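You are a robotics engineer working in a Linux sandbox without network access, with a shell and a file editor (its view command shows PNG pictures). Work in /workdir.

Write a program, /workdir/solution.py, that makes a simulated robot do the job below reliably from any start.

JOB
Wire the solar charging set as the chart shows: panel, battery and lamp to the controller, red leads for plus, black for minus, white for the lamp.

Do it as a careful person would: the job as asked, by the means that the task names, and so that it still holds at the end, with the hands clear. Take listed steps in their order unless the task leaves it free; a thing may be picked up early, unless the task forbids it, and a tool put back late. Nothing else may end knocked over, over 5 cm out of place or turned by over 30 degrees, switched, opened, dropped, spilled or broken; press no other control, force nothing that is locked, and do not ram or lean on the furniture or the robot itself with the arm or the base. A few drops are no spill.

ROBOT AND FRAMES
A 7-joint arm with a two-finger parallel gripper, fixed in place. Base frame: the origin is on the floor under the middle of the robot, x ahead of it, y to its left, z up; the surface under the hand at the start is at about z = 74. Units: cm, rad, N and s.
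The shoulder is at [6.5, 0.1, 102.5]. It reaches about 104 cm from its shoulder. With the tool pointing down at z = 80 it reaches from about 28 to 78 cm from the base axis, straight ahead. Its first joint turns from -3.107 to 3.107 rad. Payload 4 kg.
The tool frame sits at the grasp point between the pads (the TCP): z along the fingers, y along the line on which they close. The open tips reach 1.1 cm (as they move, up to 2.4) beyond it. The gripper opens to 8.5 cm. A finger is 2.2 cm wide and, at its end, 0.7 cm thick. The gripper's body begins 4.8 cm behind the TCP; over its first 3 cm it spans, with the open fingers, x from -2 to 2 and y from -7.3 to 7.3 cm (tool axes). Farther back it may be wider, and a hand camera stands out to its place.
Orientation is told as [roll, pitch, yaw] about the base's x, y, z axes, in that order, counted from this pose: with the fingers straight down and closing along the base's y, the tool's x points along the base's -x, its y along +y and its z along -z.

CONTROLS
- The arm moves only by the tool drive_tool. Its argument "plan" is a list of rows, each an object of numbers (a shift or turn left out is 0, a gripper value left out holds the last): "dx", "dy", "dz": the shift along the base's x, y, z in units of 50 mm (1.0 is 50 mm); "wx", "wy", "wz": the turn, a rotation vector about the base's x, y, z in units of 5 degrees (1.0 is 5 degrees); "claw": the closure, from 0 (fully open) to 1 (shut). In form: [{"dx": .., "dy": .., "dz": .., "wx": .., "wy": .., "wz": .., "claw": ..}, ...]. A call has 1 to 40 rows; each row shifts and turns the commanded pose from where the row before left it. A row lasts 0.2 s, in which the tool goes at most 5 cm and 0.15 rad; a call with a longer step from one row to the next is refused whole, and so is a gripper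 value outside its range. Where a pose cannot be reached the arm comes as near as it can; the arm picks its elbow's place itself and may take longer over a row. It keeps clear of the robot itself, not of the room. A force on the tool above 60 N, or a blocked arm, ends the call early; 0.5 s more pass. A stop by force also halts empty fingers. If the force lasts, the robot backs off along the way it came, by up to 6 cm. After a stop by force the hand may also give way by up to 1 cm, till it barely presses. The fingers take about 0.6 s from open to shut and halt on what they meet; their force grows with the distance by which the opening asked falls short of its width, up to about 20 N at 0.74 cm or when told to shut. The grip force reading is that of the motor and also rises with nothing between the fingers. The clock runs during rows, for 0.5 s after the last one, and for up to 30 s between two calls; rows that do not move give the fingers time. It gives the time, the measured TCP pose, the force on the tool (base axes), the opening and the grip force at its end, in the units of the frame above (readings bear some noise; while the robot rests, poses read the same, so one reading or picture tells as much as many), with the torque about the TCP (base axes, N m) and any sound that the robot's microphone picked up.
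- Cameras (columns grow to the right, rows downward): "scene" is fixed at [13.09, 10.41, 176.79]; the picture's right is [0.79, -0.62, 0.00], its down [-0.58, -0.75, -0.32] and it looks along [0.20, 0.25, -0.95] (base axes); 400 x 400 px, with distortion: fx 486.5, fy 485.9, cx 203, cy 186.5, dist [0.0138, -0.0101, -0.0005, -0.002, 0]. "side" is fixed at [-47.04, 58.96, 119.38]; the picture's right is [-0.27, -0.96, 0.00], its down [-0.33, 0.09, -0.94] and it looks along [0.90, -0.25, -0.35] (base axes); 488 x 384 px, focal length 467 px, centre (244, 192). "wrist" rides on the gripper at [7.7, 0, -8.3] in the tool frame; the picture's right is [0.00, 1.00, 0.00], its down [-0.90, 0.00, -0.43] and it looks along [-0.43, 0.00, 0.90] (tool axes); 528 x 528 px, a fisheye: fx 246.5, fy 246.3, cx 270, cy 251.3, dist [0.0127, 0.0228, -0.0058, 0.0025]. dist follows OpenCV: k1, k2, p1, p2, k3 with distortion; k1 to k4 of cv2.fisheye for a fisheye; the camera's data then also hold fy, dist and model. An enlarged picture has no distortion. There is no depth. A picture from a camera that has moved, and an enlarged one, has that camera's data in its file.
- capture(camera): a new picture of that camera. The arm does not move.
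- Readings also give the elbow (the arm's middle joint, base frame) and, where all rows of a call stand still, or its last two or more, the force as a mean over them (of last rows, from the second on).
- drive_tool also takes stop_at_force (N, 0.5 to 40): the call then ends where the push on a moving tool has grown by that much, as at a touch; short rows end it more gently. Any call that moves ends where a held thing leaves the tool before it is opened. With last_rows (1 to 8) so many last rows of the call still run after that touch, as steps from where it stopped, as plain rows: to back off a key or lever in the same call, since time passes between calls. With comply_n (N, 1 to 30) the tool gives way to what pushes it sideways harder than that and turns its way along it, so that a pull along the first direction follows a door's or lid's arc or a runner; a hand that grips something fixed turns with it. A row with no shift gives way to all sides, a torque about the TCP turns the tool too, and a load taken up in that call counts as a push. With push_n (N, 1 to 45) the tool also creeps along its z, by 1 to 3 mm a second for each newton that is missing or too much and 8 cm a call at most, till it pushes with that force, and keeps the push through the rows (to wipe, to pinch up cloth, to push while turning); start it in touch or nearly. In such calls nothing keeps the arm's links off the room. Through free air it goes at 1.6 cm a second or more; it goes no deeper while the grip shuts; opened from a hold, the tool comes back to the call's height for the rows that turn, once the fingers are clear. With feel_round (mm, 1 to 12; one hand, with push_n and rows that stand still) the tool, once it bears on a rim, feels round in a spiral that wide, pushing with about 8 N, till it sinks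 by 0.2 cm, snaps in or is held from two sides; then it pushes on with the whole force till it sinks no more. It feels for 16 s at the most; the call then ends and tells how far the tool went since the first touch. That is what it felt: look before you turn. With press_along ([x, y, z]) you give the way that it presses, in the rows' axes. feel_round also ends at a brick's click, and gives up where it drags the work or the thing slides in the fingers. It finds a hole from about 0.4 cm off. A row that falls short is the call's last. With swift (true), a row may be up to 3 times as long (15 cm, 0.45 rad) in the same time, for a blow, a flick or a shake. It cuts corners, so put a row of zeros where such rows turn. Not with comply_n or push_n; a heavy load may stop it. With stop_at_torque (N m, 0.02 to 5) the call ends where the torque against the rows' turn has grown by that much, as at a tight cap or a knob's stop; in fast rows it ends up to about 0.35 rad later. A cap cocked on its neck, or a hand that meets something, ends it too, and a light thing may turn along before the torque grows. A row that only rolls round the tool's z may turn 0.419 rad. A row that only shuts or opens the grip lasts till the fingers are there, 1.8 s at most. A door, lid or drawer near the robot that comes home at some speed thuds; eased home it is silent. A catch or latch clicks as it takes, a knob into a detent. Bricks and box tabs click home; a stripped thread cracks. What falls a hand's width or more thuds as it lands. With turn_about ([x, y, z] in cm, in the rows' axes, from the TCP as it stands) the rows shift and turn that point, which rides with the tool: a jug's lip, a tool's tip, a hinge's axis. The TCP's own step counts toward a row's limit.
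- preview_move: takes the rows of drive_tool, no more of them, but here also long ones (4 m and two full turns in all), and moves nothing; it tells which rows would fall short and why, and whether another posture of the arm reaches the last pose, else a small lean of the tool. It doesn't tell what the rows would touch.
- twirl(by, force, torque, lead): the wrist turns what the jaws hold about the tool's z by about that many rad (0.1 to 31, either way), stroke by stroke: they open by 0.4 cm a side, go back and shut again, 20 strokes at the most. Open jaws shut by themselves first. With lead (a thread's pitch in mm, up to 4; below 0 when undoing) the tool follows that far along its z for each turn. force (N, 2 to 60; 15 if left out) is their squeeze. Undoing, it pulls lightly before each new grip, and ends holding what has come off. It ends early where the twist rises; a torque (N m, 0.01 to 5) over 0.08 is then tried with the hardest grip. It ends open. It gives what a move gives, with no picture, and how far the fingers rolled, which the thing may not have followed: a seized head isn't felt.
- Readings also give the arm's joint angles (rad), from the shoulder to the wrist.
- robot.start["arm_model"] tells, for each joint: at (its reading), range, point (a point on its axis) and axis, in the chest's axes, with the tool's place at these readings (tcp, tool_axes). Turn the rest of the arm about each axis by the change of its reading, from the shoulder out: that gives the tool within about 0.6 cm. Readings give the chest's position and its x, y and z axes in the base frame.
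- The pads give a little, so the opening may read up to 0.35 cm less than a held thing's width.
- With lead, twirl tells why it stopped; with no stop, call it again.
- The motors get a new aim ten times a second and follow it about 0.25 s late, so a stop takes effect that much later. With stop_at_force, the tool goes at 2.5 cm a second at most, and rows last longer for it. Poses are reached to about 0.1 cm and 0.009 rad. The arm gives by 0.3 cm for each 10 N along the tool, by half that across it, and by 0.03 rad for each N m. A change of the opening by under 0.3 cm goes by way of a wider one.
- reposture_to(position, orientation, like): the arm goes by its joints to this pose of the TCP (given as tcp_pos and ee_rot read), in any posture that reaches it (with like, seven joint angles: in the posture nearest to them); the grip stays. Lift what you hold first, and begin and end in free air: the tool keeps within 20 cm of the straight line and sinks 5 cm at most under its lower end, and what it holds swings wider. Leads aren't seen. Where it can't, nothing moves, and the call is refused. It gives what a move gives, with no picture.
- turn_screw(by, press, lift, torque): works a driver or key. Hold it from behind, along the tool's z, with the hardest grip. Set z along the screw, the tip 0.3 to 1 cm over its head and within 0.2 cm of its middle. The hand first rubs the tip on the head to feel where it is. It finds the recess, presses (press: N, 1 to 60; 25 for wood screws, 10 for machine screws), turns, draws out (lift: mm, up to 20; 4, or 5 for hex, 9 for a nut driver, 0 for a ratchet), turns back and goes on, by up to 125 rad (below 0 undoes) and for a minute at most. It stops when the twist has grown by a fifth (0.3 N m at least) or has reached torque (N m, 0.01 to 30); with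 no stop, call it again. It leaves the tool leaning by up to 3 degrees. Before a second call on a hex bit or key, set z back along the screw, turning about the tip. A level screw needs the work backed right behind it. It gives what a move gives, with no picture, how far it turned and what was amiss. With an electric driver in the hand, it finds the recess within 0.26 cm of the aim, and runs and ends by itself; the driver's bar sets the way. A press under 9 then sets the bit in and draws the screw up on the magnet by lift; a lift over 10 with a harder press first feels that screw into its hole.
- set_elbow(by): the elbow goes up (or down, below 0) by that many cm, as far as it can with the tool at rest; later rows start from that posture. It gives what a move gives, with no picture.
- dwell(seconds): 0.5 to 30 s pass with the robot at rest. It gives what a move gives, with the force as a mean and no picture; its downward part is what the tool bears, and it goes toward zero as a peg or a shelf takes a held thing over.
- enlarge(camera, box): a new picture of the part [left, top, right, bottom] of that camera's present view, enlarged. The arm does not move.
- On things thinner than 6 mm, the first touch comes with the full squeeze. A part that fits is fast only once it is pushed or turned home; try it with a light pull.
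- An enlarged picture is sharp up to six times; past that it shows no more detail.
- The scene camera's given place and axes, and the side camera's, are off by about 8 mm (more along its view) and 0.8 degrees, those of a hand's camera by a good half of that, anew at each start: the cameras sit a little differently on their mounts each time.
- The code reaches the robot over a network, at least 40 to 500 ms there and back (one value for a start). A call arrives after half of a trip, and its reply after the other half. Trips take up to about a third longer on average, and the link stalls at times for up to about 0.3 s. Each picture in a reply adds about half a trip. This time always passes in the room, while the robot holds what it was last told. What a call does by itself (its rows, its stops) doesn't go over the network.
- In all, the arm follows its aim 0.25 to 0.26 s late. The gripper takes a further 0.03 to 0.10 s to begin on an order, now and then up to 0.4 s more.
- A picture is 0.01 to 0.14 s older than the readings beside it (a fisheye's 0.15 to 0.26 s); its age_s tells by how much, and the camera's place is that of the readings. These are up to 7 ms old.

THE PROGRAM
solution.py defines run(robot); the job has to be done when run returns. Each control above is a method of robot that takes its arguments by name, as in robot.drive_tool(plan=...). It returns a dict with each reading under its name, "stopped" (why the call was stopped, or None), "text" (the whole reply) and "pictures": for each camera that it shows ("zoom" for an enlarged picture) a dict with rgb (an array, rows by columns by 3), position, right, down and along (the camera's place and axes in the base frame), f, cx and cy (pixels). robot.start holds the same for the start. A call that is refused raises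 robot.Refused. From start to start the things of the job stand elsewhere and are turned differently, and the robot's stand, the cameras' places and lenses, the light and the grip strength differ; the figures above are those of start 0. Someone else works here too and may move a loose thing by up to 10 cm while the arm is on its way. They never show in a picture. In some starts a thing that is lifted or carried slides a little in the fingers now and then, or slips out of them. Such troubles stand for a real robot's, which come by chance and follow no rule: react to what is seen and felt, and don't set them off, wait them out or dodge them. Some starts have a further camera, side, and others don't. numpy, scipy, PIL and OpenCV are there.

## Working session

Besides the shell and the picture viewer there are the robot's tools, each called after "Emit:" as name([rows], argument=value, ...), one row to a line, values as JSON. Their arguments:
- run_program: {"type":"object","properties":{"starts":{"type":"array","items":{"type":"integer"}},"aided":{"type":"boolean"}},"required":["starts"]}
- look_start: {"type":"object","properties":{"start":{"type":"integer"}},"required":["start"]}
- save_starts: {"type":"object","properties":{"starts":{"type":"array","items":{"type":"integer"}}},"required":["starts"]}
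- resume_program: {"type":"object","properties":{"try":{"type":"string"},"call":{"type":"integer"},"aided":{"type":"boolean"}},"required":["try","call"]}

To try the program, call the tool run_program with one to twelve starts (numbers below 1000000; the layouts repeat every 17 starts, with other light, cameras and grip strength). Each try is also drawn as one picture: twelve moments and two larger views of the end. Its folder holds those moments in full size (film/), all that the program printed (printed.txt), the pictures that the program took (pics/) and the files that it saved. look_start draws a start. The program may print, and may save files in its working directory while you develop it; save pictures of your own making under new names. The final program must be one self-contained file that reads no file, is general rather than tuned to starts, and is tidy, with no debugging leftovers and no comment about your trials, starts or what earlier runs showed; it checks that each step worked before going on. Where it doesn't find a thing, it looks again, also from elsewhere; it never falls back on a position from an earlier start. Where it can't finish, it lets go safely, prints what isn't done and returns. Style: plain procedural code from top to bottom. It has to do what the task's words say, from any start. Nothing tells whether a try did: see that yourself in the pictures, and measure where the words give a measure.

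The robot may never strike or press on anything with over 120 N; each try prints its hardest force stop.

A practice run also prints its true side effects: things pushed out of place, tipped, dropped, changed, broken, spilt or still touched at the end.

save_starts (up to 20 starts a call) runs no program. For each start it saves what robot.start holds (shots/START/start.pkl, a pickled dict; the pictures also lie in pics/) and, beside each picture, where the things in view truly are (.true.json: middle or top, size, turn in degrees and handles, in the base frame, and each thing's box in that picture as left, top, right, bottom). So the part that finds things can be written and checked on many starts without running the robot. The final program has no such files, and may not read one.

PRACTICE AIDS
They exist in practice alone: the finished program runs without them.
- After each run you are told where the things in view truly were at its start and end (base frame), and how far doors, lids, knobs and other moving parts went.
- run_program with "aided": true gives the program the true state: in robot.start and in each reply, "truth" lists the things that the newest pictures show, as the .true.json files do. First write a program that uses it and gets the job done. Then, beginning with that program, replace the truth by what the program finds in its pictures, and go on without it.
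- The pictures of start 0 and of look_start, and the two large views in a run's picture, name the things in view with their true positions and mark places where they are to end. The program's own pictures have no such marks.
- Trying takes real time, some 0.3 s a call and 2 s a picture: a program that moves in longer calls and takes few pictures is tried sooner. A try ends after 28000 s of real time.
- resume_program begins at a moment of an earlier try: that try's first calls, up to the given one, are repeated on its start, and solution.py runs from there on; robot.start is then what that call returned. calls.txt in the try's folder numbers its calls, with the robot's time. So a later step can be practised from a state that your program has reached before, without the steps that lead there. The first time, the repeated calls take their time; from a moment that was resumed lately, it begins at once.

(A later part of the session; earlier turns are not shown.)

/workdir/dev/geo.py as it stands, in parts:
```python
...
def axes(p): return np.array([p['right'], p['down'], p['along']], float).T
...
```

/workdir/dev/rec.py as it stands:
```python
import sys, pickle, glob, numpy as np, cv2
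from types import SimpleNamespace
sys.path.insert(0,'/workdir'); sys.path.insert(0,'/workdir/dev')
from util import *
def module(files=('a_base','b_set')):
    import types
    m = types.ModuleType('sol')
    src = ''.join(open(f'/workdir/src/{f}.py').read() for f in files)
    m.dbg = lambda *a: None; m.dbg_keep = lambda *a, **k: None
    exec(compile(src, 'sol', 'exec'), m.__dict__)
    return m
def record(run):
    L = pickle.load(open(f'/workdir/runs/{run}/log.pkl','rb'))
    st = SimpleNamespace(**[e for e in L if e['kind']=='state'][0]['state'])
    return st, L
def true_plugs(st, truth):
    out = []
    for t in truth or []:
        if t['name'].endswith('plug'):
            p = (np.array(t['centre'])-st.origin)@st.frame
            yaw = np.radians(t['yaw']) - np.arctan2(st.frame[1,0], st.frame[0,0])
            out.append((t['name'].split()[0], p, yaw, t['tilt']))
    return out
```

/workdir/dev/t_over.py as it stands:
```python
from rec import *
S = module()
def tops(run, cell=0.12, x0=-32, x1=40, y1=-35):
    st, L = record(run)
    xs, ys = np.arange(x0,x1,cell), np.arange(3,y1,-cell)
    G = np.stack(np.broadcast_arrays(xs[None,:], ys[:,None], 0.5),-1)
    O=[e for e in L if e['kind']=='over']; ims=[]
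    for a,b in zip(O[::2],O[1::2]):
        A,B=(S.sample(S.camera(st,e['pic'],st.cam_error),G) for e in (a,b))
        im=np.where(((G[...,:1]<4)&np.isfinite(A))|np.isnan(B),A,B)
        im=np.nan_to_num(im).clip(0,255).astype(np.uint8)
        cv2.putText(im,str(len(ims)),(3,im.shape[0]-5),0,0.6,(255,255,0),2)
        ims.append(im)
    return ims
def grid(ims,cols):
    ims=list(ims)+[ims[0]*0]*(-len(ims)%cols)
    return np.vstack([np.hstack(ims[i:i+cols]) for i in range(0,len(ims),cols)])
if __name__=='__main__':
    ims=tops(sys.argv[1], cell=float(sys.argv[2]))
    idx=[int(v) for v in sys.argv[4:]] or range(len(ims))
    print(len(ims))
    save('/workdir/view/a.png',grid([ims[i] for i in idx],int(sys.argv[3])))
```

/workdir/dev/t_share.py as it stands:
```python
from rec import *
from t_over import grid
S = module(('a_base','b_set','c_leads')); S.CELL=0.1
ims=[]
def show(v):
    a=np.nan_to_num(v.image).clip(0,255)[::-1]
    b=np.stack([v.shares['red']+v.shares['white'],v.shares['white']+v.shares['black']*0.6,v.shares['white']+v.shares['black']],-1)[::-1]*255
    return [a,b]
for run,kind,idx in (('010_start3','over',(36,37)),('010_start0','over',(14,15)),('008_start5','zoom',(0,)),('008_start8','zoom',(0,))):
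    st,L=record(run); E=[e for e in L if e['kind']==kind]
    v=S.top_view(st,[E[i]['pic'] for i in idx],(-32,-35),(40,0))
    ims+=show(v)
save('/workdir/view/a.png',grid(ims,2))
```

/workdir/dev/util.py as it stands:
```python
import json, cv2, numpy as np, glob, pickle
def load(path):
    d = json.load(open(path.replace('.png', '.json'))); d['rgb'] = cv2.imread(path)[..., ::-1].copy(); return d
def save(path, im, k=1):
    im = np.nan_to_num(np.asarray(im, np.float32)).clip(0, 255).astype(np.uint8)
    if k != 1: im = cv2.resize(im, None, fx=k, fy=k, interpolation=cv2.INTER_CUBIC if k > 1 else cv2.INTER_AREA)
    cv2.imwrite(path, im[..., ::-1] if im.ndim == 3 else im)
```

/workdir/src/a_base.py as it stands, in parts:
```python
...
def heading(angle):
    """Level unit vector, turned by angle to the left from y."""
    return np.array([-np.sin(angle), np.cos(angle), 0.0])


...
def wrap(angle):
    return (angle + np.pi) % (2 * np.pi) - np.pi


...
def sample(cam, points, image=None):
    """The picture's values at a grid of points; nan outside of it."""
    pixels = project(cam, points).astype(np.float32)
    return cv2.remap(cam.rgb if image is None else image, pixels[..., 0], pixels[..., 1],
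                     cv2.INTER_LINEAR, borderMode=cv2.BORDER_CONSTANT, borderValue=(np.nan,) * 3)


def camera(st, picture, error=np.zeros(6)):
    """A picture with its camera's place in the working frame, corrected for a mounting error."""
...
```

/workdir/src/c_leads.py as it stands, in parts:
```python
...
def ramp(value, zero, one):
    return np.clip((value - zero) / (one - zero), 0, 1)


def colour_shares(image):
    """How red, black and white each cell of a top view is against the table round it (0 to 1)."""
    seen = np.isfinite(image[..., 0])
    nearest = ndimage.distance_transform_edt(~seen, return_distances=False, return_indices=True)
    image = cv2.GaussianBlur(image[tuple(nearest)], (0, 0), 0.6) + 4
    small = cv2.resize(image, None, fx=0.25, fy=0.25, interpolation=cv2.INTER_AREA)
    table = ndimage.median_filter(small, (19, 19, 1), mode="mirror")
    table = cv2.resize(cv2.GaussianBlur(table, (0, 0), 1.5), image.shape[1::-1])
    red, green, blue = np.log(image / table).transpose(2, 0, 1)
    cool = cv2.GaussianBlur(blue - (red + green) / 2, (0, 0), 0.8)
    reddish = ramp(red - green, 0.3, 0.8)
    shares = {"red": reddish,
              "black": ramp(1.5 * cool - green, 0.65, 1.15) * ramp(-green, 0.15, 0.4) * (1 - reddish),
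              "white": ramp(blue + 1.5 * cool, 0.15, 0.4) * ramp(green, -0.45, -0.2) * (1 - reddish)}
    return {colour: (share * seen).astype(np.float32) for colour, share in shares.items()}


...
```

View /workdir/view/a.png

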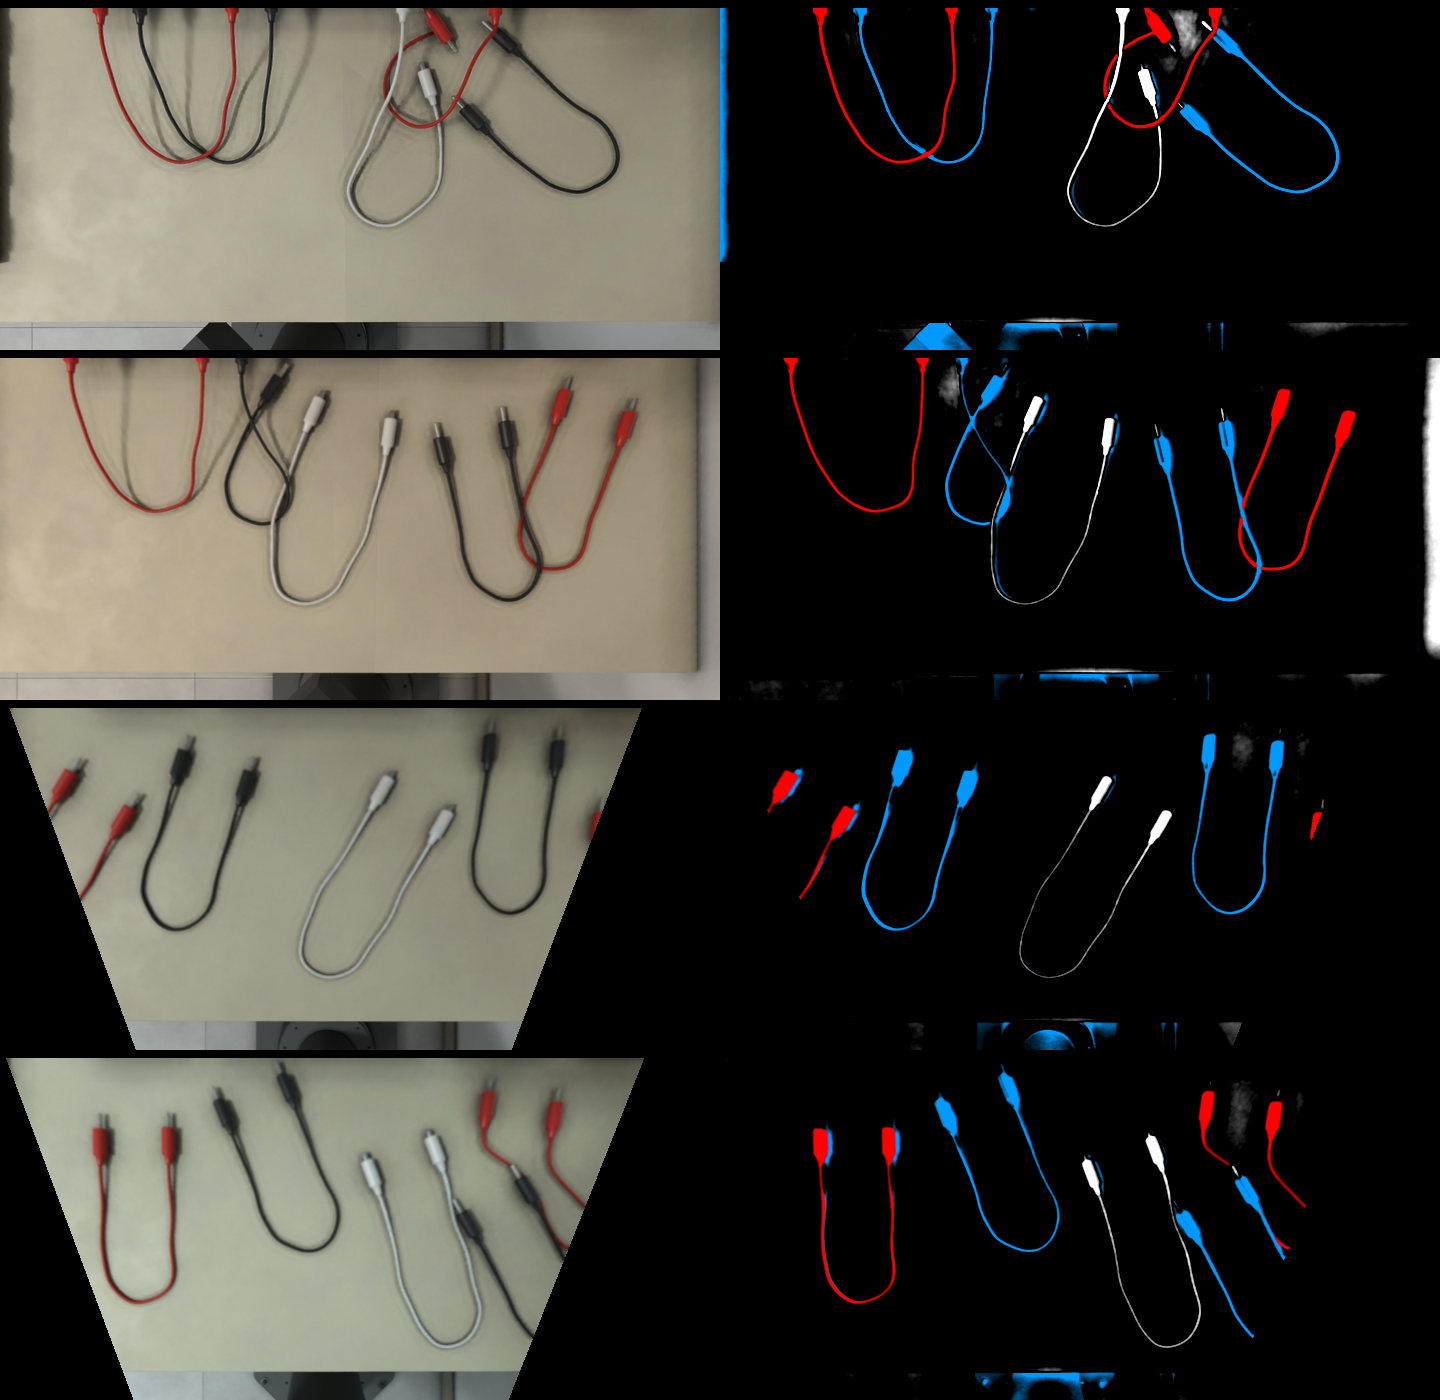

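```bash
cd /workdir/dev && cat > t_stat.py <<'E'
from rec import *
from scipy import ndimage
S = module(('a_base','b_set','c_leads'))
np.set_printoptions(suppress=True,linewidth=220,precision=2)
us=np.arange(-1.6,1.61,0.2)
for run in ['009_start0','009_start1','009_start3','009_start6','008_start5','008_start8']:
    st,L=record(run); done=set()
    for e in L:
        if e['kind']!='zoom': continue
        cam=S.camera(st,e['pic'],st.cam_error)
        for c,p,y,t in true_plugs(st,e['truth']):
            if c in done or abs(p[0]-cam.pos[0])>9 or c=='red': continue
            done.add(c); h=S.heading(y); n=np.array([h[1],-h[0],0])
            G=p+np.arange(-1.2,0.6,0.1)[:,None,None]*h+us[None,:,None]*n
            v=S.sample(cam,G).mean(0)+4
            T=np.nanmedian(S.sample(cam,p+np.arange(-4,4,0.2)[:,None,None]*h+np.arange(-4,4,0.2)[None,:,None]*n).reshape(-1,3),0)+4
            l=np.log(v/T)
            print(run,c,T.round()); print('  g   ',l[:,1]); print('  cool',l[:,2]-(l[:,0]+l[:,1])/2)
E
python3 t_stat.py
```

```text
009_start0 black [180. 166. 141.]
  g    [ 0.   -0.01 -0.06 -0.13 -0.22 -0.94 -1.07 -1.15 -1.29 -1.35 -1.41 -1.35 -1.39 -1.03 -0.52 -0.17 -0.11]
  cool [ 0.01  0.01 -0.   -0.01  0.01  0.05  0.16  0.17  0.15  0.12  0.08  0.01 -0.04 -0.04 -0.02 -0.02 -0.02]
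009_start0 white [160. 147. 125.]
  g    [ 0.03 -0.01 -0.04 -0.1  -0.15  0.31  0.37  0.34  0.27  0.16 -0.09 -0.72 -1.07 -0.86 -0.31 -0.05 -0.04]
  cool [-0.01 -0.01 -0.01 -0.01  0.    0.11  0.13  0.13  0.13  0.12  0.11  0.05 -0.05 -0.04 -0.01 -0.01 -0.02]
009_start1 black [180. 180. 160.]
  g    [-0.06 -0.08 -0.13 -0.22 -0.35 -1.33 -1.17 -0.17 -1.21 -1.38 -1.5  -1.19 -1.07 -0.52 -0.12 -0.09 -0.07]
  cool [-0.   -0.01 -0.01 -0.01 -0.    0.04  0.15  0.14  0.18  0.17  0.12  0.03 -0.01 -0.02 -0.01 -0.01 -0.  ]
009_start1 white [161. 159. 142.]
  g    [-0.03 -0.05 -0.1  -0.15 -0.33  0.28  0.29  0.27  0.17  0.05 -0.22 -1.3  -1.14 -0.87 -0.33 -0.1  -0.05]
  cool [ 0.   -0.01 -0.01 -0.01  0.    0.11  0.12  0.13  0.13  0.12  0.11  0.01 -0.02 -0.02 -0.   -0.    0.  ]
009_start3 black [163. 159. 139.]
  g    [-0.04 -0.07 -0.11 -0.2  -0.34 -0.82 -1.23 -0.42 -0.92 -1.37 -1.5  -1.17 -1.19 -0.69 -0.15 -0.09 -0.08]
  cool [-0.   -0.   -0.01 -0.01 -0.01  0.02  0.12  0.14  0.16  0.18  0.15  0.07 -0.02 -0.03 -0.01 -0.02 -0.02]
009_start3 white [149. 144. 126.]
  g    [-0.73 -0.35 -0.17 -0.18 -0.24 -0.28  0.25  0.31  0.2   0.11 -0.04 -0.25 -1.43 -1.03 -0.83 -0.2  -0.09]
  cool [ 0.01 -0.   -0.01 -0.    0.    0.05  0.12  0.13  0.13  0.13  0.12  0.1  -0.04 -0.01 -0.03 -0.01 -0.01]
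009_start6 black [146. 144. 125.]
  g    [ 0.05  0.01 -0.04 -0.08 -0.14 -0.31 -1.3  -1.27 -1.26 -1.28 -1.33 -1.23 -1.02 -0.59 -0.18 -0.11 -0.06]
  cool [-0.   -0.01 -0.01 -0.02 -0.02  0.02  0.12  0.18  0.19  0.17  0.12  0.04 -0.03 -0.02 -0.01 -0.02 -0.01]
009_start6 white [159. 158. 138.]
  g    [-0.   -0.04 -0.1  -0.18 -0.27  0.19  0.22  0.19  0.07 -0.06 -0.28 -1.17 -1.12 -0.82 -0.24 -0.09 -0.05]
  cool [-0.   -0.   -0.01 -0.02 -0.    0.11  0.12  0.12  0.12  0.11  0.09  0.01 -0.02 -0.02 -0.01 -0.01 -0.  ]
008_start5 black [149. 149. 131.]
  g    [-0.01 -0.02 -0.03 -0.07 -0.12 -0.23 -0.75 -1.17 -1.21 -1.34 -1.44 -1.5  -1.44 -1.35 -0.97 -0.4  -0.17]
  cool [ 0.01  0.    0.   -0.   -0.01  0.01  0.04  0.14  0.16  0.15  0.12  0.07  0.02 -0.03 -0.04 -0.01 -0.01]
008_start5 white [143. 141. 124.]
  g    [-0.03 -0.04 -0.06 -0.12 -0.23 -0.28  0.05  0.2   0.21  0.18  0.11 -0.06 -0.54 -0.76 -0.32 -0.16 -0.11]
  cool [-0.01 -0.01 -0.01 -0.   -0.    0.03  0.1   0.12  0.13  0.13  0.12  0.12  0.08 -0.02 -0.01 -0.01 -0.01]
008_start8 black [134. 138. 123.]
  g    [ 0.08  0.06  0.03 -0.03 -0.1  -0.25 -0.71 -0.87 -0.85 -1.16 -1.34 -1.31 -1.23 -1.01 -0.56 -0.16 -0.06]
  cool [-0.   -0.01 -0.01 -0.01 -0.01  0.01  0.05  0.13  0.16  0.19  0.17  0.12  0.06  0.01 -0.01 -0.01 -0.01]
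008_start8 white [159. 163. 145.]
  g    [-0.04 -0.06 -0.09 -0.17 -0.28 -0.19  0.17  0.28  0.29  0.19  0.08 -0.13 -0.71 -0.9  -0.43 -0.15 -0.1 ]
  cool [ 0.   -0.   -0.01 -0.01 -0.    0.06  0.11  0.12  0.12  0.12  0.12  0.12  0.08 -0.   -0.01 -0.01 -0.02]
```

```bash
cd /workdir && python3 - <<'E'
p='src/c_leads.py'; s=open(p).read()
a=s.index('    shares = {"red"'); b=s.index('    return {colour: (share')
s=s[:a]+'''    shares = {"red": reddish,
              "black": ramp(cool, -0.005, 0.05) * ramp(green, -0.3, -0.7) * (1 - reddish),
              "white": ramp(cool, 0.025, 0.08) * ramp(green, -0.5, -0.2) * (1 - reddish)}
'''+s[b:]
open(p,'w').write(s)
E
cd dev && python3 t_share.py
```

```text
(no output)
```

View /workdir/view/a.png

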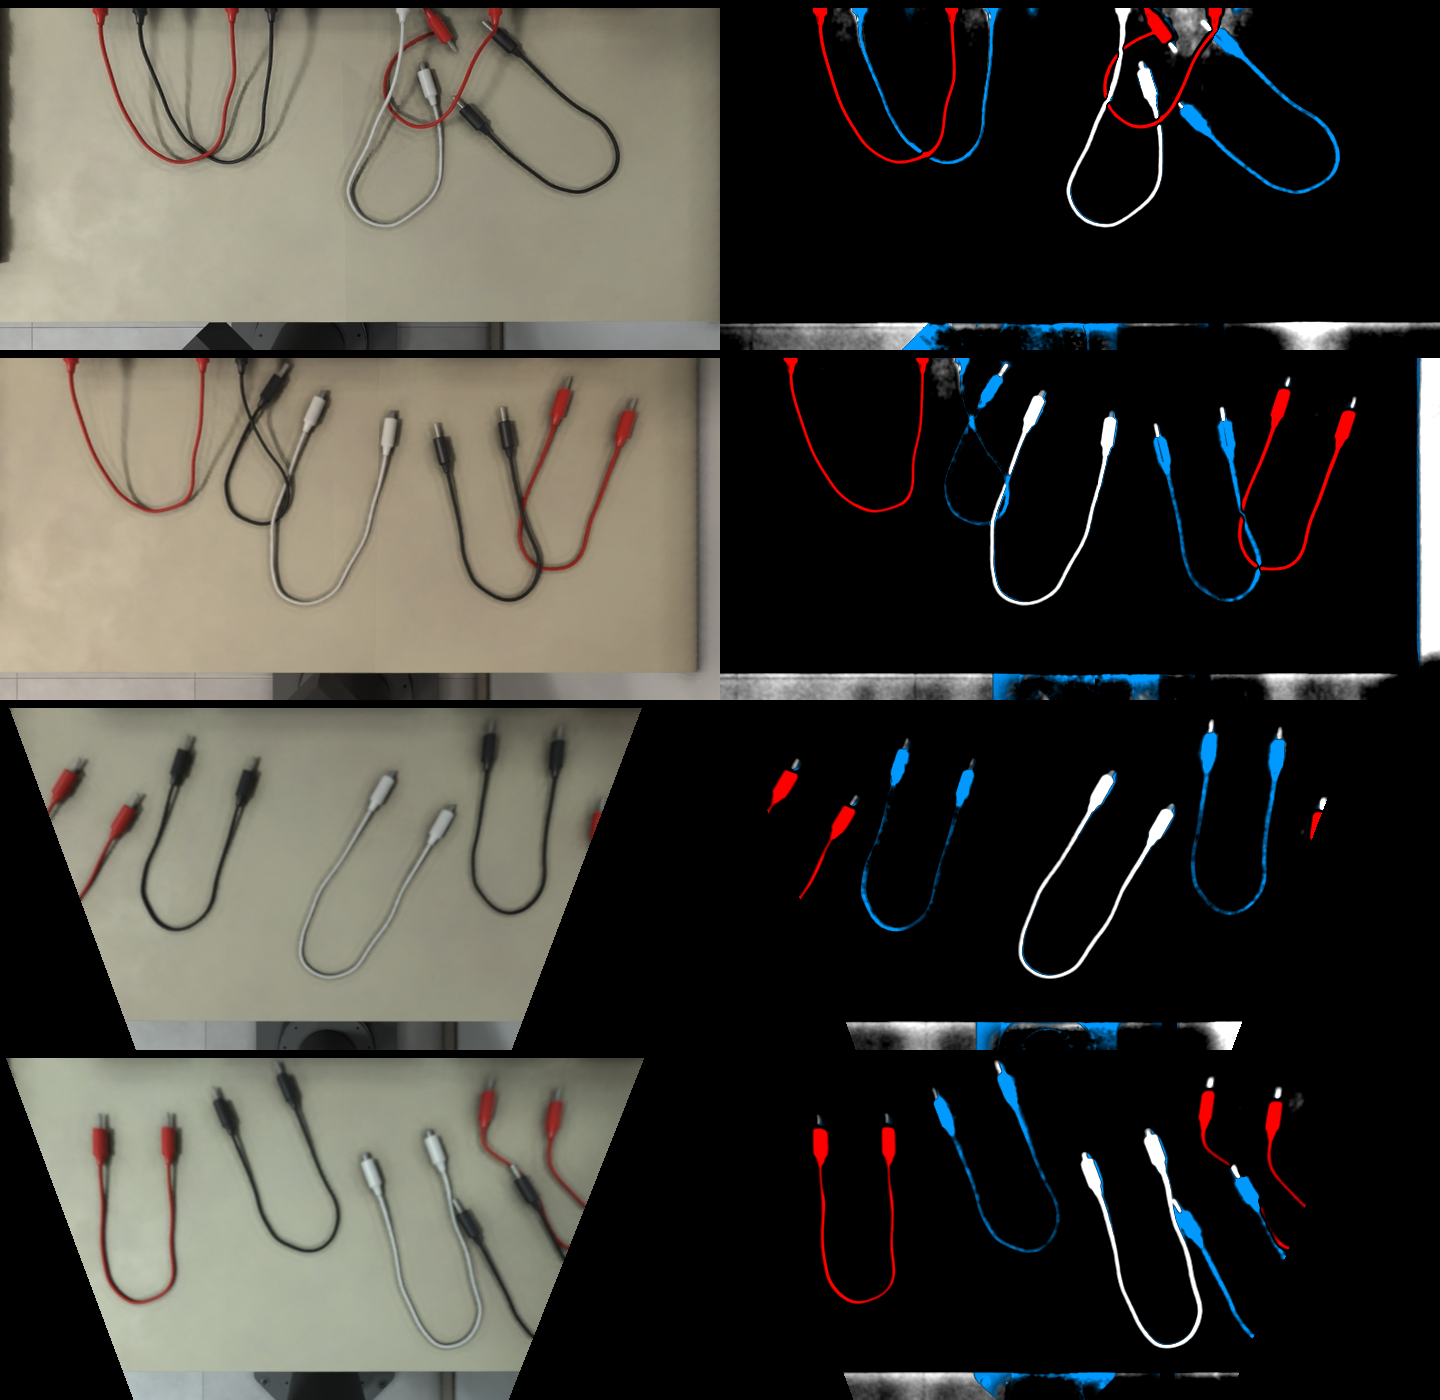

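```bash
cd /workdir && cat > src/c_leads.py <<'E'


# ------------------------------------------------------- finding the leads

def ramp(value, zero, one):
    return np.clip((value - zero) / (one - zero), 0, 1)


def disc(diameter):
    return cv2.getStructuringElement(cv2.MORPH_ELLIPSE, (int(diameter / CELL) | 1,) * 2)


def colour_shares(image):
    """How red, black and white each cell of a top view is (0 to 1), judged against the table round it.

    Shadows keep the table's warm hue, while black and white things are cooler.
    """
    seen = np.isfinite(image[..., 0])
    nearest = ndimage.distance_transform_edt(~seen, return_distances=False, return_indices=True)
    image = cv2.GaussianBlur(image[tuple(nearest)], (0, 0), 0.6) + 4
    small = cv2.resize(image, None, fx=0.25, fy=0.25, interpolation=cv2.INTER_AREA)
    table = ndimage.median_filter(small, (19, 19, 1), mode="mirror")
    table = cv2.resize(cv2.GaussianBlur(table, (0, 0), 1.5), image.shape[1::-1])
    red, green, blue = np.log(image / table).transpose(2, 0, 1)
    cool = cv2.GaussianBlur(blue - (red + green) / 2, (0, 0), 0.8)
    broad = cv2.morphologyEx(cool, cv2.MORPH_OPEN, disc(2.1))
    cool -= np.maximum(cv2.blur(cv2.dilate(broad, disc(0.7)), (7, 7)), 0)
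    reddish = ramp(red - green, 0.3, 0.8)
    white = ramp(cool, 0.035, 0.09) * ramp(green, -0.5, -0.2) * (1 - reddish)
    dark = ramp(green, -0.35, -0.75) * (1 - reddish)
    black = dark * ramp(cool, 0.01, 0.07)
    barrels = cv2.morphologyEx(reddish + white + black, cv2.MORPH_OPEN, disc(0.7)) > 0.5
    shaded = cv2.dilate(barrels.astype(np.uint8), disc(1.9))
    black = np.maximum(black, dark * ramp(cool, -0.04, -0.005) * (1 - shaded))
    return np.dstack([reddish, black, white]).astype(np.float32) * seen[..., None]


def top_view(st, pictures, low, high):
    """Colour shares on a level grid between two corners, from pictures taken at one place."""
    xs, ys = np.arange(low[0], high[0], CELL), np.arange(low[1], min(high[1], -0.8), CELL)
    grid = np.stack(np.broadcast_arrays(xs[None, :], ys[:, None], 0.5), axis=-1)
    view = SimpleNamespace(corner=np.array(low[:2]), shares=0.0)
    best = -1.0
    for picture in pictures:
        cam = camera(st, picture, st.cam_error)
        image = sample(cam, grid)
        lines = grid - cam.pos
        central = np.isfinite(image[..., :1]) * (lines @ cam.axes[:, 2:]) / np.linalg.norm(lines, axis=-1)[..., None]
        view.shares = np.where(central > best, colour_shares(image), view.shares)
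        view.image = np.where(central > best, image, getattr(view, "image", image))  #DBG
        view.eye, best = cam.pos, np.maximum(best, central)
    return view


def read(view, grid, points):
    """Values at points of a grid that is laid out like a top view."""
    cells = (points[..., 1::-1] - view.corner[::-1]) / CELL
    return ndimage.map_coordinates(grid, np.moveaxis(cells, -1, 0), order=1)


def spread(poses, offsets):
    """Points at offsets (ahead, to the right) from each of the poses (x, y, yaw)."""
    x, y, yaw = np.moveaxis(np.asarray(poses, float), -1, 0)[..., None]
    ahead, right = np.asarray(offsets, float).T
    return np.stack([x - ahead * np.sin(yaw) + right * np.cos(yaw),
                     y + ahead * np.cos(yaw) + right * np.sin(yaw)], axis=-1)


def combinations(*values):
    return np.stack(np.meshgrid(*values, indexing="ij"), axis=-1).reshape(-1, len(values))


def patch(ahead, aside, gap=0.2):
    """Offsets that fill a range ahead and a range aside, on both sides."""
    ahead, aside = (np.linspace(a, b, int((b - a) / gap) + 2) for a, b in (ahead, aside))
    return combinations(ahead, np.r_[-aside, aside])


def plug_fit(view, colour, poses):
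    """How well a plug fits the view at each pose: 1.5 for a clear barrel with its tail and cable."""
    own = view.shares[..., COLOURS.index(colour)]
    covered = np.minimum(own + 0.5 * (view.shares.sum(axis=2) - own), 1)
    parts = ((1.0, covered, (-1.25, 1.25), (0.1, 0.5)), (-0.6, own, (-1.2, 1.2), (0.75, 0.9)),
             (0.25, covered, (-2.2, -1.5), (0.1, 0.25)), (-0.2, own, (-2.2, -1.6), (0.6, 0.7)),
             (0.25, covered, (-3.6, -2.4), (0.0, 0.1)), (-0.35, own, (1.5, 2.0), (0.35, 0.55)),
             (-0.2, own, (3.2, 4.0), (0.0, 0.1)))
    return sum(weight * read(view, grid, spread(poses, patch(ahead, aside))).mean(axis=-1)
               for weight, grid, ahead, aside in parts)


def find_plugs(st, view, colour):
    """Loose plugs of a colour, the clearest first; a plug's pose is that of its barrel's middle."""
    solid = cv2.filter2D(view.shares[..., COLOURS.index(colour)], -1, disc(0.9) / disc(0.9).sum())
    places = view.corner + 2 * CELL * np.argwhere(solid[::2, ::2] > 0.5)[:, ::-1]
    for socket in st.sockets:
        if socket.filled:
            line = socket.pos - 1.4 * Y - view.eye
            hidden = view.eye + line * (0.5 - view.eye[2]) / line[2]
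            places = places[np.linalg.norm(places - hidden[:2], axis=1) > 1.3]
    turns = np.radians(np.arange(-180, 180, 12))
    poses = np.c_[np.repeat(places, len(turns), axis=0), np.tile(turns, len(places))]
    fits = plug_fit(view, colour, poses)
    plugs = []
    while fits.size and fits.max() > 0.75:
        pose = poses[np.argmax(fits)]
        for size in (0.1, 0.04):
            near = pose + size * combinations(*[np.arange(-2, 3)] * 3) * [1, 1, 0.6]
            fine = plug_fit(view, colour, near)
            pose = near[np.argmax(fine)]
        plugs.append(SimpleNamespace(colour=colour, pose=np.r_[pose[:2], wrap(pose[2])], fit=fine.max()))
        body = spread(pose, [(-1.5, 0), (-0.75, 0), (0, 0), (0.75, 0), (1.5, 0)])
        fits[np.linalg.norm(poses[:, None, :2] - body, axis=2).min(axis=1) < 0.95] = 0
    return sorted(plugs, key=lambda plug: -plug.fit)


def trace_cable(view, plug):
    """Poses every STEP along a plug's cable from its tail on, for as far as it can be followed."""
    own = view.shares[..., COLOURS.index(plug.colour)]
    gain = cv2.GaussianBlur(own + 0.4 * (view.shares.sum(axis=2) - own), (0, 0), 1.0) - 0.4
    bends = np.linspace(-0.36, 0.36, 9)
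    paths = np.r_[spread(plug.pose, [(-TAIL, 0)])[0], plug.pose[2]][None, None]
    scores, best = np.zeros(1), (0.0, paths[0])
    for _ in range(int(50 / STEP)):
        parents = np.repeat(np.arange(len(paths)), len(bends))
        turns = np.tile(bends, len(paths))
        poses = paths[parents, -1] + turns[:, None] * Z
        points = spread(poses, [(-STEP / 2, 0), (-STEP, 0)])
        poses[:, :2] = points[:, 1]
        scores = scores[parents] + read(view, gain, points).mean(axis=1) - 4 * turns ** 2
        order = np.argsort(-scores)
        distinct = np.sort(np.unique(np.round(poses[order] / 0.15), axis=0, return_index=True)[1])
        keep = order[distinct[:150]]
        paths, scores = np.concatenate([paths[parents[keep]], poses[keep, None]], axis=1), scores[keep]
        if scores[0] > best[0]:
            best = scores[0], paths[0]
        if scores[0] < best[0] - 3:
            break
    return best[1]
E
cat > dev/t_plugs.py <<'E'
from rec import *
from t_over import grid
import time
S = module(('a_base','b_set','c_leads')); S.CELL=0.1; S.COLOURS=("red","black","white"); S.TAIL=2.2; S.STEP=0.5
def draw(v,plugs):
    a=np.ascontiguousarray(np.nan_to_num(v.image).clip(0,255).astype(np.uint8))
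    px=lambda p: tuple(int(round(c)) for c in (p[:2]-v.corner)/0.1)
    txt=[]
    for p in plugs:
        q=S.spread(p.pose,[(0,0),(3.5,0)]); cv2.line(a,px(q[0]),px(q[1]),(0,255,0),1); txt.append((px(q[1]),'%.2f'%p.fit))
        for c in getattr(p,'cable',[])[::2]: cv2.circle(a,px(c),1,(0,255,255) if p.pose[2]*1e4%2>1 else (255,255,0),-1)
    a=np.ascontiguousarray(a[::-1])
    for (x,y),t in txt: cv2.putText(a,t,(x+5,a.shape[0]-y+10),0,0.4,(0,0,255),1)
    return a
def sets():
    for run in ['009_start%d'%s for s in (0,1,2,3,4,6,7,9)]+['008_start5','008_start8']:
        st,L=record(run)
        for e in L:
            if e['kind']=='zoom': yield run,st,[e]
    for run in ('010_start0','010_start3'):
        st,L=record(run); E=[e for e in L if e['kind']=='over']
        for i in range(0,len(E),2):
            if run=='010_start3' and 16<=i<=34: continue
            for s,f in zip(st.sockets,E[i]['filled']): s.filled=f
            yield run+'_%d'%i,st,E[i:i+2]
if __name__=='__main__':
  errs=[]; ims=[]
  for name,st,E in sets():
    t0=time.time()
    v=S.top_view(st,[e['pic'] for e in E],(-31,-33),(39,0))
    plugs=[p for c in S.COLOURS for p in S.find_plugs(st,v,c)]
    T={tuple(np.round(t[1],1)):t for e in E for t in true_plugs(st,e['truth']) if t[1][2]<3}.values()
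    used=set(); msg=''
    for c,p,y,tilt in T:
        m=[(np.linalg.norm(q.pose[:2]-p[:2]),i) for i,q in enumerate(plugs) if q.colour==c]
        inside=np.isfinite(S.read(v,v.image[...,0],p[None,:2]+np.array([[3,3],[-3,-3],[3,-3],[-3,3]]))).all()
        if m and min(m)[0]<1.2:
            q=plugs[min(m)[1]]; used.add(min(m)[1]); h=S.heading(q.pose[2])[:2]; d=p[:2]-q.pose[:2]
            if inside: errs.append((S.COLOURS.index(c),d@h,d@[h[1],-h[0]],np.degrees(S.wrap(2*(y-q.pose[2]))/2),q.fit))
            if inside and (abs(q.pose[2])>1.5 or q.fit<1.15): msg+=f' odd {c} {np.round(q.pose,1)} {q.fit:.2f}'
        elif inside: msg+=f' MISS {c} {np.round(p,1)}'
    for i,q in enumerate(plugs):
        if i not in used and q.fit>0.85: msg+=f' extra {q.colour} {np.round(q.pose,1)} {q.fit:.2f}'
    if msg: print(name,'%.1fs'%(time.time()-t0),msg)
    if name in sys.argv[1:]:
        for p in plugs:
            if p.fit>1: p.cable=S.trace_cable(v,p)
        ims.append(draw(v,plugs))
  errs=np.array(errs)
  for c in range(3): e=errs[errs[:,0]==c,1:]; print(S.COLOURS[c],len(e),'mean',e.mean(0).round(2),'sd',e.std(0).round(2),'min',e.min(0).round(2),'max',e.max(0).round(2))
  if ims: save('/workdir/view/a.png',grid(ims,2))
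E
cd dev && time python3 t_plugs.py 010_start3_12 010_start3_14 010_start3_36 010_start3_38 010_start0_14 010_start0_6 008_start8 010_start0_18
```

```text
009_start0 6.0s  extra black [-11.4 -32.5   1.6] 1.21 extra black [  0.9 -32.6  -1.6] 1.14 extra black [ -1.7 -32.5   1.5] 1.04 extra black [ -6.5 -32.5  -1.5] 1.01 extra black [ -9.2 -32.7  -1.7] 0.98 extra black [  3.2 -21.4   3. ] 0.88 extra white [-26.6 -32.6   1.6] 1.23 extra white [-14.7 -32.7  -1.6] 1.21 extra white [-23.7 -32.5  -1.4] 1.01 extra white [-17.1 -32.5   1.4] 1.00 extra white [-21.5 -32.4  -1.4] 0.99 extra white [  2.7 -10.3  -3.1] 0.93
009_start0 5.3s  extra black [  0.8 -32.5   1.5] 1.19 extra black [  9.5 -32.5  -1.5] 1.18 extra black [  3.3 -32.7  -1.7] 0.97 extra black [  7.2 -32.7   1.7] 0.93 extra black [  3.3 -21.7   2.9] 0.87 extra black [ 22.4 -14.7  -2.9] 0.87 extra white [ -9.4 -32.6   1.6] 1.17 extra white [ -2.3 -32.7  -1.6] 1.07 extra white [  9.4 -10.3  -3.1] 1.00 extra white [ -4.7 -32.5  -1.5] 0.95 extra white [  2.6 -10.5  -3.1] 0.95
009_start0 5.5s  extra red [25.9 -7.3  2.9] 0.95 extra red [32.2 -9.5  2.7] 0.92 extra black [ 21.5 -32.5  -1.6] 1.26 extra black [ 16.7 -32.7   1.7] 1.03 extra black [ 12.6 -32.5   1.5] 1.02 extra black [ 24.3 -20.   -2.7] 0.97 extra black [ 23.2 -17.9   0.4] 0.93 extra black [ 21.8 -12.2  -2.9] 0.88 extra white [ 35.4 -32.6  -1.6] 1.26 extra white [ 32.4 -32.5   1.4] 1.07 extra white [  9.3 -10.3  -3.1] 0.96 extra white [  2.3 -10.3  -3.1] 0.95 extra white [  8.9 -32.6   1.6] 0.94
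009_start1 4.7s  extra red [-26.2 -12.5   3.1] 0.90 extra black [-13.7 -32.6   1.6] 1.22 extra black [  1.1 -32.6  -1.6] 1.06 extra black [ -2.2 -32.8  -1.7] 1.01 extra black [-11.3 -32.5  -1.5] 1.00 extra black [ -9.1 -32.8  -1.7] 0.95 extra black [ -5.6 -32.8   1.7] 0.95 extra white [-26.5 -32.6   1.6] 1.22 extra white [-16.6 -32.6  -1.6] 1.19 extra white [-23.9 -32.5  -1.4] 1.00 extra white [-21.7 -32.5  -1.4] 0.99 extra white [-19.  -32.5  -1.4] 0.98 extra white [  3.1 -10.9  -2.8] 0.91
009_start1 6.3s  extra black [ -1.7 -32.6   1.6] 1.16 extra black [  9.8 -32.8  -1.7] 1.01 extra black [  7.  -32.8   1.7] 0.95 extra black [  1.1 -32.8  -1.7] 0.94 extra black [  4.7 -32.8   1.7] 0.93 extra black [ 13.4 -32.8  -1.7] 0.92 extra black [ -4.5 -19.   -2.7] 0.90 extra black [ -1.1 -10.2  -2.6] 0.87 extra white [ -9.5 -32.6   1.6] 1.19 extra white [ -4.6 -32.6  -1.6] 1.18 extra white [  3.1 -10.9  -2.8] 0.94 extra white [ 9.7 -9.1 -2.8] 0.93
009_start1 5.2s  extra red [ 27.2 -16.5   3.1] 0.91 extra red [ 34.  -17.3   3.1] 0.89 extra black [ 10.3 -32.6   1.6] 1.15 extra black [ 21.8 -32.5  -1.5] 1.07 extra black [ 12.7 -32.5   1.4] 1.00 extra black [ 19.  -32.5   1.5] 0.99 extra black [ 16.9 -32.8   1.7] 0.97 extra black [ 25.5 -32.6  -1.6] 0.89 extra black [ 22.4 -14.   -3.1] 0.89 extra black [ 15.6 -21.1  -3.1] 0.87 extra black [ 15.6 -16.7  -0. ] 0.86 extra white [ 36.  -32.6  -1.6] 1.25 extra white [ 30.6 -32.6   1.6] 1.16 extra white [ 33.7 -32.4   1.4] 1.01 extra white [ 9.4 -8.9 -2.9] 0.95 extra white [  7.5 -32.6   1.6] 0.94
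009_start2 4.4s  extra red [-18.3  -7.7  -3.1] 0.94 extra red [-25.1  -8.5  -3.1] 0.89 extra black [-13.1 -32.6   1.6] 1.18 extra black [ -2.1 -32.5  -1.5] 1.04 extra black [-10.  -32.8  -1.7] 0.96 extra black [ -4.5 -32.8   1.7] 0.93 extra black [  1.7 -32.6  -1.6] 0.90 extra black [ -7.7 -32.8  -1.7] 0.89 extra white [-25.9 -32.6   1.6] 1.21 extra white [-16.  -32.6  -1.6] 1.19 extra white [-23.3 -32.5   1.4] 0.99 extra white [-18.3 -32.5  -1.4] 0.98 extra white [-21.1 -32.5  -1.4] 0.98 extra white [  2.9 -10.3  -2.7] 0.92
009_start2 11.3s  extra black [ -1.1 -32.6   1.6] 1.10 extra black [ 10.1 -32.8  -1.7] 1.01 extra black [  7.2 -32.8   1.7] 0.95 extra black [  1.9 -32.8  -1.7] 0.90 extra black [-12.4 -16.8   2.9] 0.88 extra black [ 22.  -13.5  -3.1] 0.87 extra white [ -8.9 -32.6   1.6] 1.18 extra white [ -4.  -32.6  -1.6] 1.17 extra white [  2.8 -10.1  -2.7] 1.01 extra white [ 9.2 -7.9 -2.7] 0.93
009_start2 5.7s  extra black [ 20.5 -32.5  -1.5] 1.15 extra black [ 10.7 -32.6   1.6] 1.04 extra black [ 17.9 -32.8   1.7] 0.93 extra black [ 12.9 -32.6   1.6] 0.90 extra black [ 22.2 -15.7  -0.2] 0.89 extra black [ 15.7 -32.8   1.7] 0.87 extra black [ 22.7 -32.5  -1.5] 0.87 extra black [ 14.5 -23.6   0.6] 0.85 extra white [ 37.  -32.6  -1.6] 1.27 extra white [ 31.  -32.6   1.6] 1.16 extra white [ 33.3 -32.5   1.4] 1.02 extra white [ 9.1 -7.7 -2.7] 0.94 extra white [  8.  -32.6   1.6] 0.90
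009_start3 4.9s  extra black [ -6.3 -32.5  -1.5] 1.17 extra black [-15.1 -32.6   1.6] 1.16 extra black [-12.9 -32.8  -1.7] 0.94 extra black [-10.6 -32.8  -1.7] 0.90 extra white [-25.1 -32.6   1.6] 1.21 extra white [-18.  -32.6  -1.6] 1.17 extra white [-22.7 -32.5  -1.4] 0.98 extra white [  3.5 -14.1  -2.8] 0.93
009_start3 8.3s  extra black [  5.7 -32.5  -1.6] 1.24 extra black [ -3.4 -32.5   1.5] 1.04 extra black [  2.1 -32.7   1.7] 1.00 extra black [23.5 -9.8 -2.5] 0.96 extra black [  0.7 -11.9  -2.7] 0.89 extra black [ 18.1 -14.   -2.4] 0.88 extra black [ -4.3 -17.1  -2.7] 0.86 extra black [ -0.2 -32.8   1.7] 0.86 extra black [-0.3 -9.3  0.4] 0.85 extra black [ -8.  -32.6   1.6] 0.85 extra white [  8.6 -32.5   1.5] 0.97 extra white [  3.3 -14.1  -2.9] 0.96 extra white [ 11.1 -32.6  -1.6] 0.91 extra white [ -5.1 -32.6  -1.6] 0.90
009_start3 6.3s  extra black [ 17.6 -32.5  -1.6] 1.24 extra black [  8.8 -32.6   1.6] 1.13 extra black [ 14.9 -32.5   1.4] 1.02 extra black [ 12.7 -32.5   1.5] 1.01 extra black [ 19.7 -15.8  -2.4] 0.89 extra white [ 36.3 -32.6  -1.6] 1.29 extra white [ 29.5 -32.5   1.5] 1.17 extra white [ 20.5 -32.5   1.5] 1.12 extra white [ 33.2 -32.4   1.4] 1.03 extra white [ 23.2 -32.6  -1.6] 1.03 extra white [ 10.1 -12.3  -2.8] 0.95
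009_start4 8.9s  extra black [-13.2 -32.6   1.6] 1.23 extra black [ -2.2 -32.5  -1.5] 1.09 extra black [-10.6 -32.5  -1.5] 1.00 extra black [ -4.6 -32.8   1.7] 0.98 extra black [ -8.4 -32.8  -1.7] 0.97 extra black [  1.3 -32.6  -1.6] 0.90 extra white [-25.4 -32.6   1.6] 1.23 extra white [-16.1 -32.6  -1.6] 1.20 extra white [-22.7 -32.5  -1.4] 1.00 extra white [-20.5 -32.4  -1.4] 0.99 extra white [  2.7 -14.7  -2.9] 0.93
009_start4 5.7s  extra black [ -1.3 -32.6   1.6] 1.16 extra black [  9.6 -32.5  -1.5] 1.10 extra black [  7.5 -32.5  -1.5] 1.00 extra black [  2.  -32.5   1.4] 0.98 extra black [-12.1 -16.6   2.9] 0.96 extra black [  5.3 -32.5   1.4] 0.96 extra black [ 19.8 -28.3  -2.3] 0.95 extra black [ 17.8 -26.6   0.8] 0.87 extra black [-11.3 -14.3   2.8] 0.86 extra black [ -8.2 -24.1   2.7] 0.86 extra white [ -8.6 -32.6   1.6] 1.22 extra white [ -4.2 -32.6  -1.6] 1.21 extra white [  9.3 -13.3  -2.8] 0.94
009_start4 5.7s  extra red [ 24.  -25.5   2.9] 0.96 extra red [ 27.8 -16.1   2.8] 0.91 extra red [ 33.4 -17.9   2.7] 0.89 extra black [ 21.7 -32.6  -1.6] 1.17 extra black [ 10.8 -32.6   1.6] 1.07 extra black [ 20.4 -28.5  -2.2] 1.04 extra black [ 13.6 -32.5   1.4] 1.02 extra black [ 18.4 -32.5   1.4] 1.02 extra black [ 17.4 -17.4  -0. ] 1.00 extra black [ 24.4 -25.1  -0.1] 0.99 extra black [ 18.2 -26.8   0.9] 0.96 extra black [ 23.9 -27.3   2.9] 0.94 extra black [ 23.9 -20.7  -3.1] 0.88 extra black [ 23.8 -14.8  -3. ] 0.88 extra black [ 17.3 -19.7  -3. ] 0.87 extra white [ 35.7 -32.6  -1.6] 1.29 extra white [ 29.4 -32.6   1.6] 1.11 extra white [ 32.5 -32.4   1.4] 1.03 extra white [  9.2 -13.1  -2.8] 0.93
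009_start6 4.4s  extra black [-14.5 -32.5   1.5] 0.98 extra black [-10.9  -7.3   2.6] 0.93 extra black [ -7.3 -32.6  -1.5] 0.91 extra white [  1.  -32.6  -1.6] 1.16 extra white [ -4.6 -32.6   1.6] 1.11 extra white [-17.2 -32.6  -1.6] 1.10 extra white [-26.  -32.6   1.6] 1.08 extra white [ -1.5 -32.5   1.5] 0.97 extra white [  2.  -17.9  -2.4] 0.92 extra white [-19.8 -32.8   1.7] 0.89 extra white [-22.1 -32.8   1.7] 0.89 extra white [  4.7 -10.6   0.7] 0.88
009_start6 6.0s  extra black [  4.1 -32.5  -1.5] 1.13 extra black [  0.8 -32.8   1.7] 0.94 extra black [-13.4 -11.    2.5] 0.92 extra black [ 22.5 -12.5  -2.7] 0.89 extra black [ -3.6 -32.6   1.6] 0.87 extra black [ 21.4 -10.   -2.8] 0.85 extra white [  7.3 -32.7   1.6] 1.20 extra white [ -6.3 -32.6  -1.6] 1.17 extra white [ -9.2 -32.6   1.6] 1.17 extra white [ 13.3 -32.4  -1.4] 1.13 extra white [ 19.  -32.6  -1.6] 1.13 extra white [ 10.9 -32.5  -1.4] 1.00 extra white [  1.8 -17.7  -2.4] 0.98 extra white [ 16.7 -32.4   1.4] 0.96 extra white [  7.  -13.5  -2.5] 0.95
009_start6 3.9s  extra black [ 10.4 -32.5  -1.4] 1.04 extra black [  6.9 -32.7   1.7] 1.04 extra black [  4.7 -32.6   1.6] 0.93 extra black [ 12.5 -32.5  -1.5] 0.91 extra black [ 15.3 -12.2  -2.7] 0.86 extra white [ 16.1 -32.7   1.6] 0.98 extra white [  7.  -13.3  -2.4] 0.97 extra white [  1.5 -17.8  -2.5] 0.95
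009_start7 4.4s  extra black [-16.8 -32.6   1.6] 1.22 extra black [ -5.7 -32.5  -1.5] 1.11 extra black [-14.3 -32.5  -1.5] 1.00 extra black [ -8.  -32.5   1.4] 1.00 extra black [-12.1 -32.7  -1.7] 0.97 extra black [ -2.3 -11.2  -3.1] 0.93 extra white [-26.4 -32.6   1.6] 1.22 extra white [-19.7 -32.6  -1.6] 1.21 extra white [-24.1 -32.5  -1.4] 0.99 extra white [  1.2 -13.3  -3. ] 0.96 extra white [ -5.8 -14.3   3.1] 0.93
009_start7 7.0s  extra black [ -4.9 -32.6   1.6] 1.13 extra black [  6.3 -32.5  -1.5] 1.09 extra black [  3.8 -32.5   1.5] 1.02 extra black [ -1.9 -32.5   1.4] 0.98 extra black [  1.7 -32.8   1.7] 0.97 extra black [ 18.8 -19.4  -3.1] 0.93 extra black [ 19.  -22.7  -3.1] 0.92 extra black [ -9.4 -18.3   3. ] 0.87 extra black [ -9.  -15.    3.1] 0.86 extra black [ -9.6 -21.4  -3.1] 0.86 extra black [ 18.7 -13.3  -3. ] 0.86 extra white [ -9.5 -32.6   1.6] 1.16 extra white [ -7.3 -32.6  -1.6] 1.14 extra white [  1.2 -13.5  -3. ] 0.93 extra white [ 18.5 -32.6  -1.6] 0.92
009_start7 5.0s  extra red [ 23.6 -16.1   2.6] 0.91 extra black [  7.8 -32.6   1.6] 1.15 extra black [ 18.8 -32.5  -1.5] 1.12 extra black [ 14.9 -32.5   1.5] 1.01 extra black [ 12.7 -32.8   1.7] 0.96 extra black [ 18.9 -19.8  -3.1] 0.95 extra black [ 12.3 -21.7  -3.1] 0.89 extra black [ 19.1 -17.   -0.1] 0.89 extra black [ 12.5 -24.4  -3. ] 0.86 extra white [ 36.1 -32.6  -1.6] 1.28 extra white [ 29.6 -32.6   1.6] 1.20 extra white [ 33.7 -32.4   1.4] 1.02
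009_start9 5.1s  extra black [-12.3 -32.6   1.6] 1.18 extra black [  0.7 -32.6  -1.6] 1.08 extra black [ -1.6 -32.5  -1.5] 1.03 extra black [ -8.  -32.8  -1.7] 0.96 extra black [ -3.8 -32.8   1.7] 0.94 extra white [-26.  -32.6   1.6] 1.19 extra white [-15.2 -32.6  -1.6] 1.17 extra white [-23.6 -32.5  -1.5] 0.98 extra white [-17.9 -32.5   1.4] 0.97 extra white [-21.5 -32.8  -1.7] 0.97 extra white [ 5.5 -8.7 -3. ] 0.95
009_start9 7.1s  extra red [ 18.2 -12.1   3.1] 0.95 extra black [  0.1 -32.6   1.6] 1.15 extra black [ 11.7 -32.6  -1.6] 1.03 extra black [  5.  -32.8  -1.7] 1.01 extra black [  5.7 -19.3   2.9] 1.00 extra black [  9.  -32.4   1.4] 0.92 extra black [ 13.1 -18.7   3. ] 0.89 extra black [ 12.  -24.1   2.9] 0.87 extra black [ -7.3 -17.9  -0. ] 0.87 extra black [ -0.2 -21.9  -3. ] 0.86 extra black [ -6.7 -25.6  -2.9] 0.86 extra black [ -7.4 -21.4  -3.1] 0.85 extra white [ -8.6 -32.6   1.6] 1.19 extra white [ -2.8 -32.6  -1.6] 1.19 extra white [12.3 -8.1 -3.1] 1.01 extra white [ -5.2 -32.5   1.4] 0.97
009_start9 3.9s  extra red [ 25.  -13.    3.1] 0.92 extra black [ 22.7 -32.5  -1.4] 1.08 extra black [ 12.1 -32.6   1.6] 1.08 extra black [ 20.1 -32.5   1.5] 1.00 extra black [ 14.3 -32.5   1.5] 0.98 extra black [ 17.9 -32.8   1.7] 0.96 extra black [  5.6 -19.7   2.9] 0.94 extra black [ 25.4 -32.6  -1.6] 0.92 extra black [ 11.8 -25.8  -0.1] 0.90 extra black [ 11.4 -28.4   2.9] 0.90 extra black [ 13.9 -14.7  -0.3] 0.86 extra black [ 12.4 -23.1  -0.2] 0.85 extra white [ 35.9 -32.6  -1.6] 1.27 extra white [ 31.5 -32.6   1.6] 1.10 extra white [12.2 -8.1 -3. ] 0.97 extra white [ 5.4 -8.7 -3. ] 0.95
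008_start5 7.1s  extra black [ -5.  -32.6   1.6] 1.16 extra black [  7.2 -32.8  -1.7] 1.01 extra black [  3.3 -32.8  -1.7] 0.95 extra black [  0.5 -32.8   1.7] 0.95 extra black [ -2.  -32.8   1.7] 0.95 extra black [ -8.4 -12.7  -0.4] 0.89 extra black [16.7 -6.9  3.1] 0.87 extra black [ 10.9 -32.8  -1.7] 0.86 extra black [-15.  -10.9  -0.4] 0.85 extra black [23.4 -7.7  3.1] 0.85 extra white [-18.  -32.6   1.6] 1.20 extra white [ -7.9 -32.6  -1.6] 1.19 extra white [-13.6 -32.5  -1.4] 0.98 extra white [-11.3 -32.5  -1.4] 0.97 extra white [ 11.  -14.3   2.7] 0.97 extra white [  5.1 -10.9   2.7] 0.96 extra white [ 18.8 -32.6  -1.6] 0.94
008_start5 4.3s  extra black [-14.7 -32.6   1.6] 1.17 extra black [ -2.7 -32.8  -1.7] 0.99 extra black [ -6.2 -32.8  -1.7] 0.95 extra black [-11.5 -32.8  -1.7] 0.95 extra black [ -9.  -32.8   1.7] 0.95 extra black [  1.  -32.8  -1.7] 0.91 extra white [-29.5 -32.6   1.6] 1.20 extra white [-17.7 -32.6  -1.6] 1.17 extra white [  5.2 -10.7   2.7] 1.00 extra white [ 11.1 -14.1   2.7] 1.00 extra white [-23.9 -32.5  -1.4] 0.98 extra white [-27.1 -32.5   1.4] 0.98 extra white [-21.7 -32.5  -1.4] 0.97
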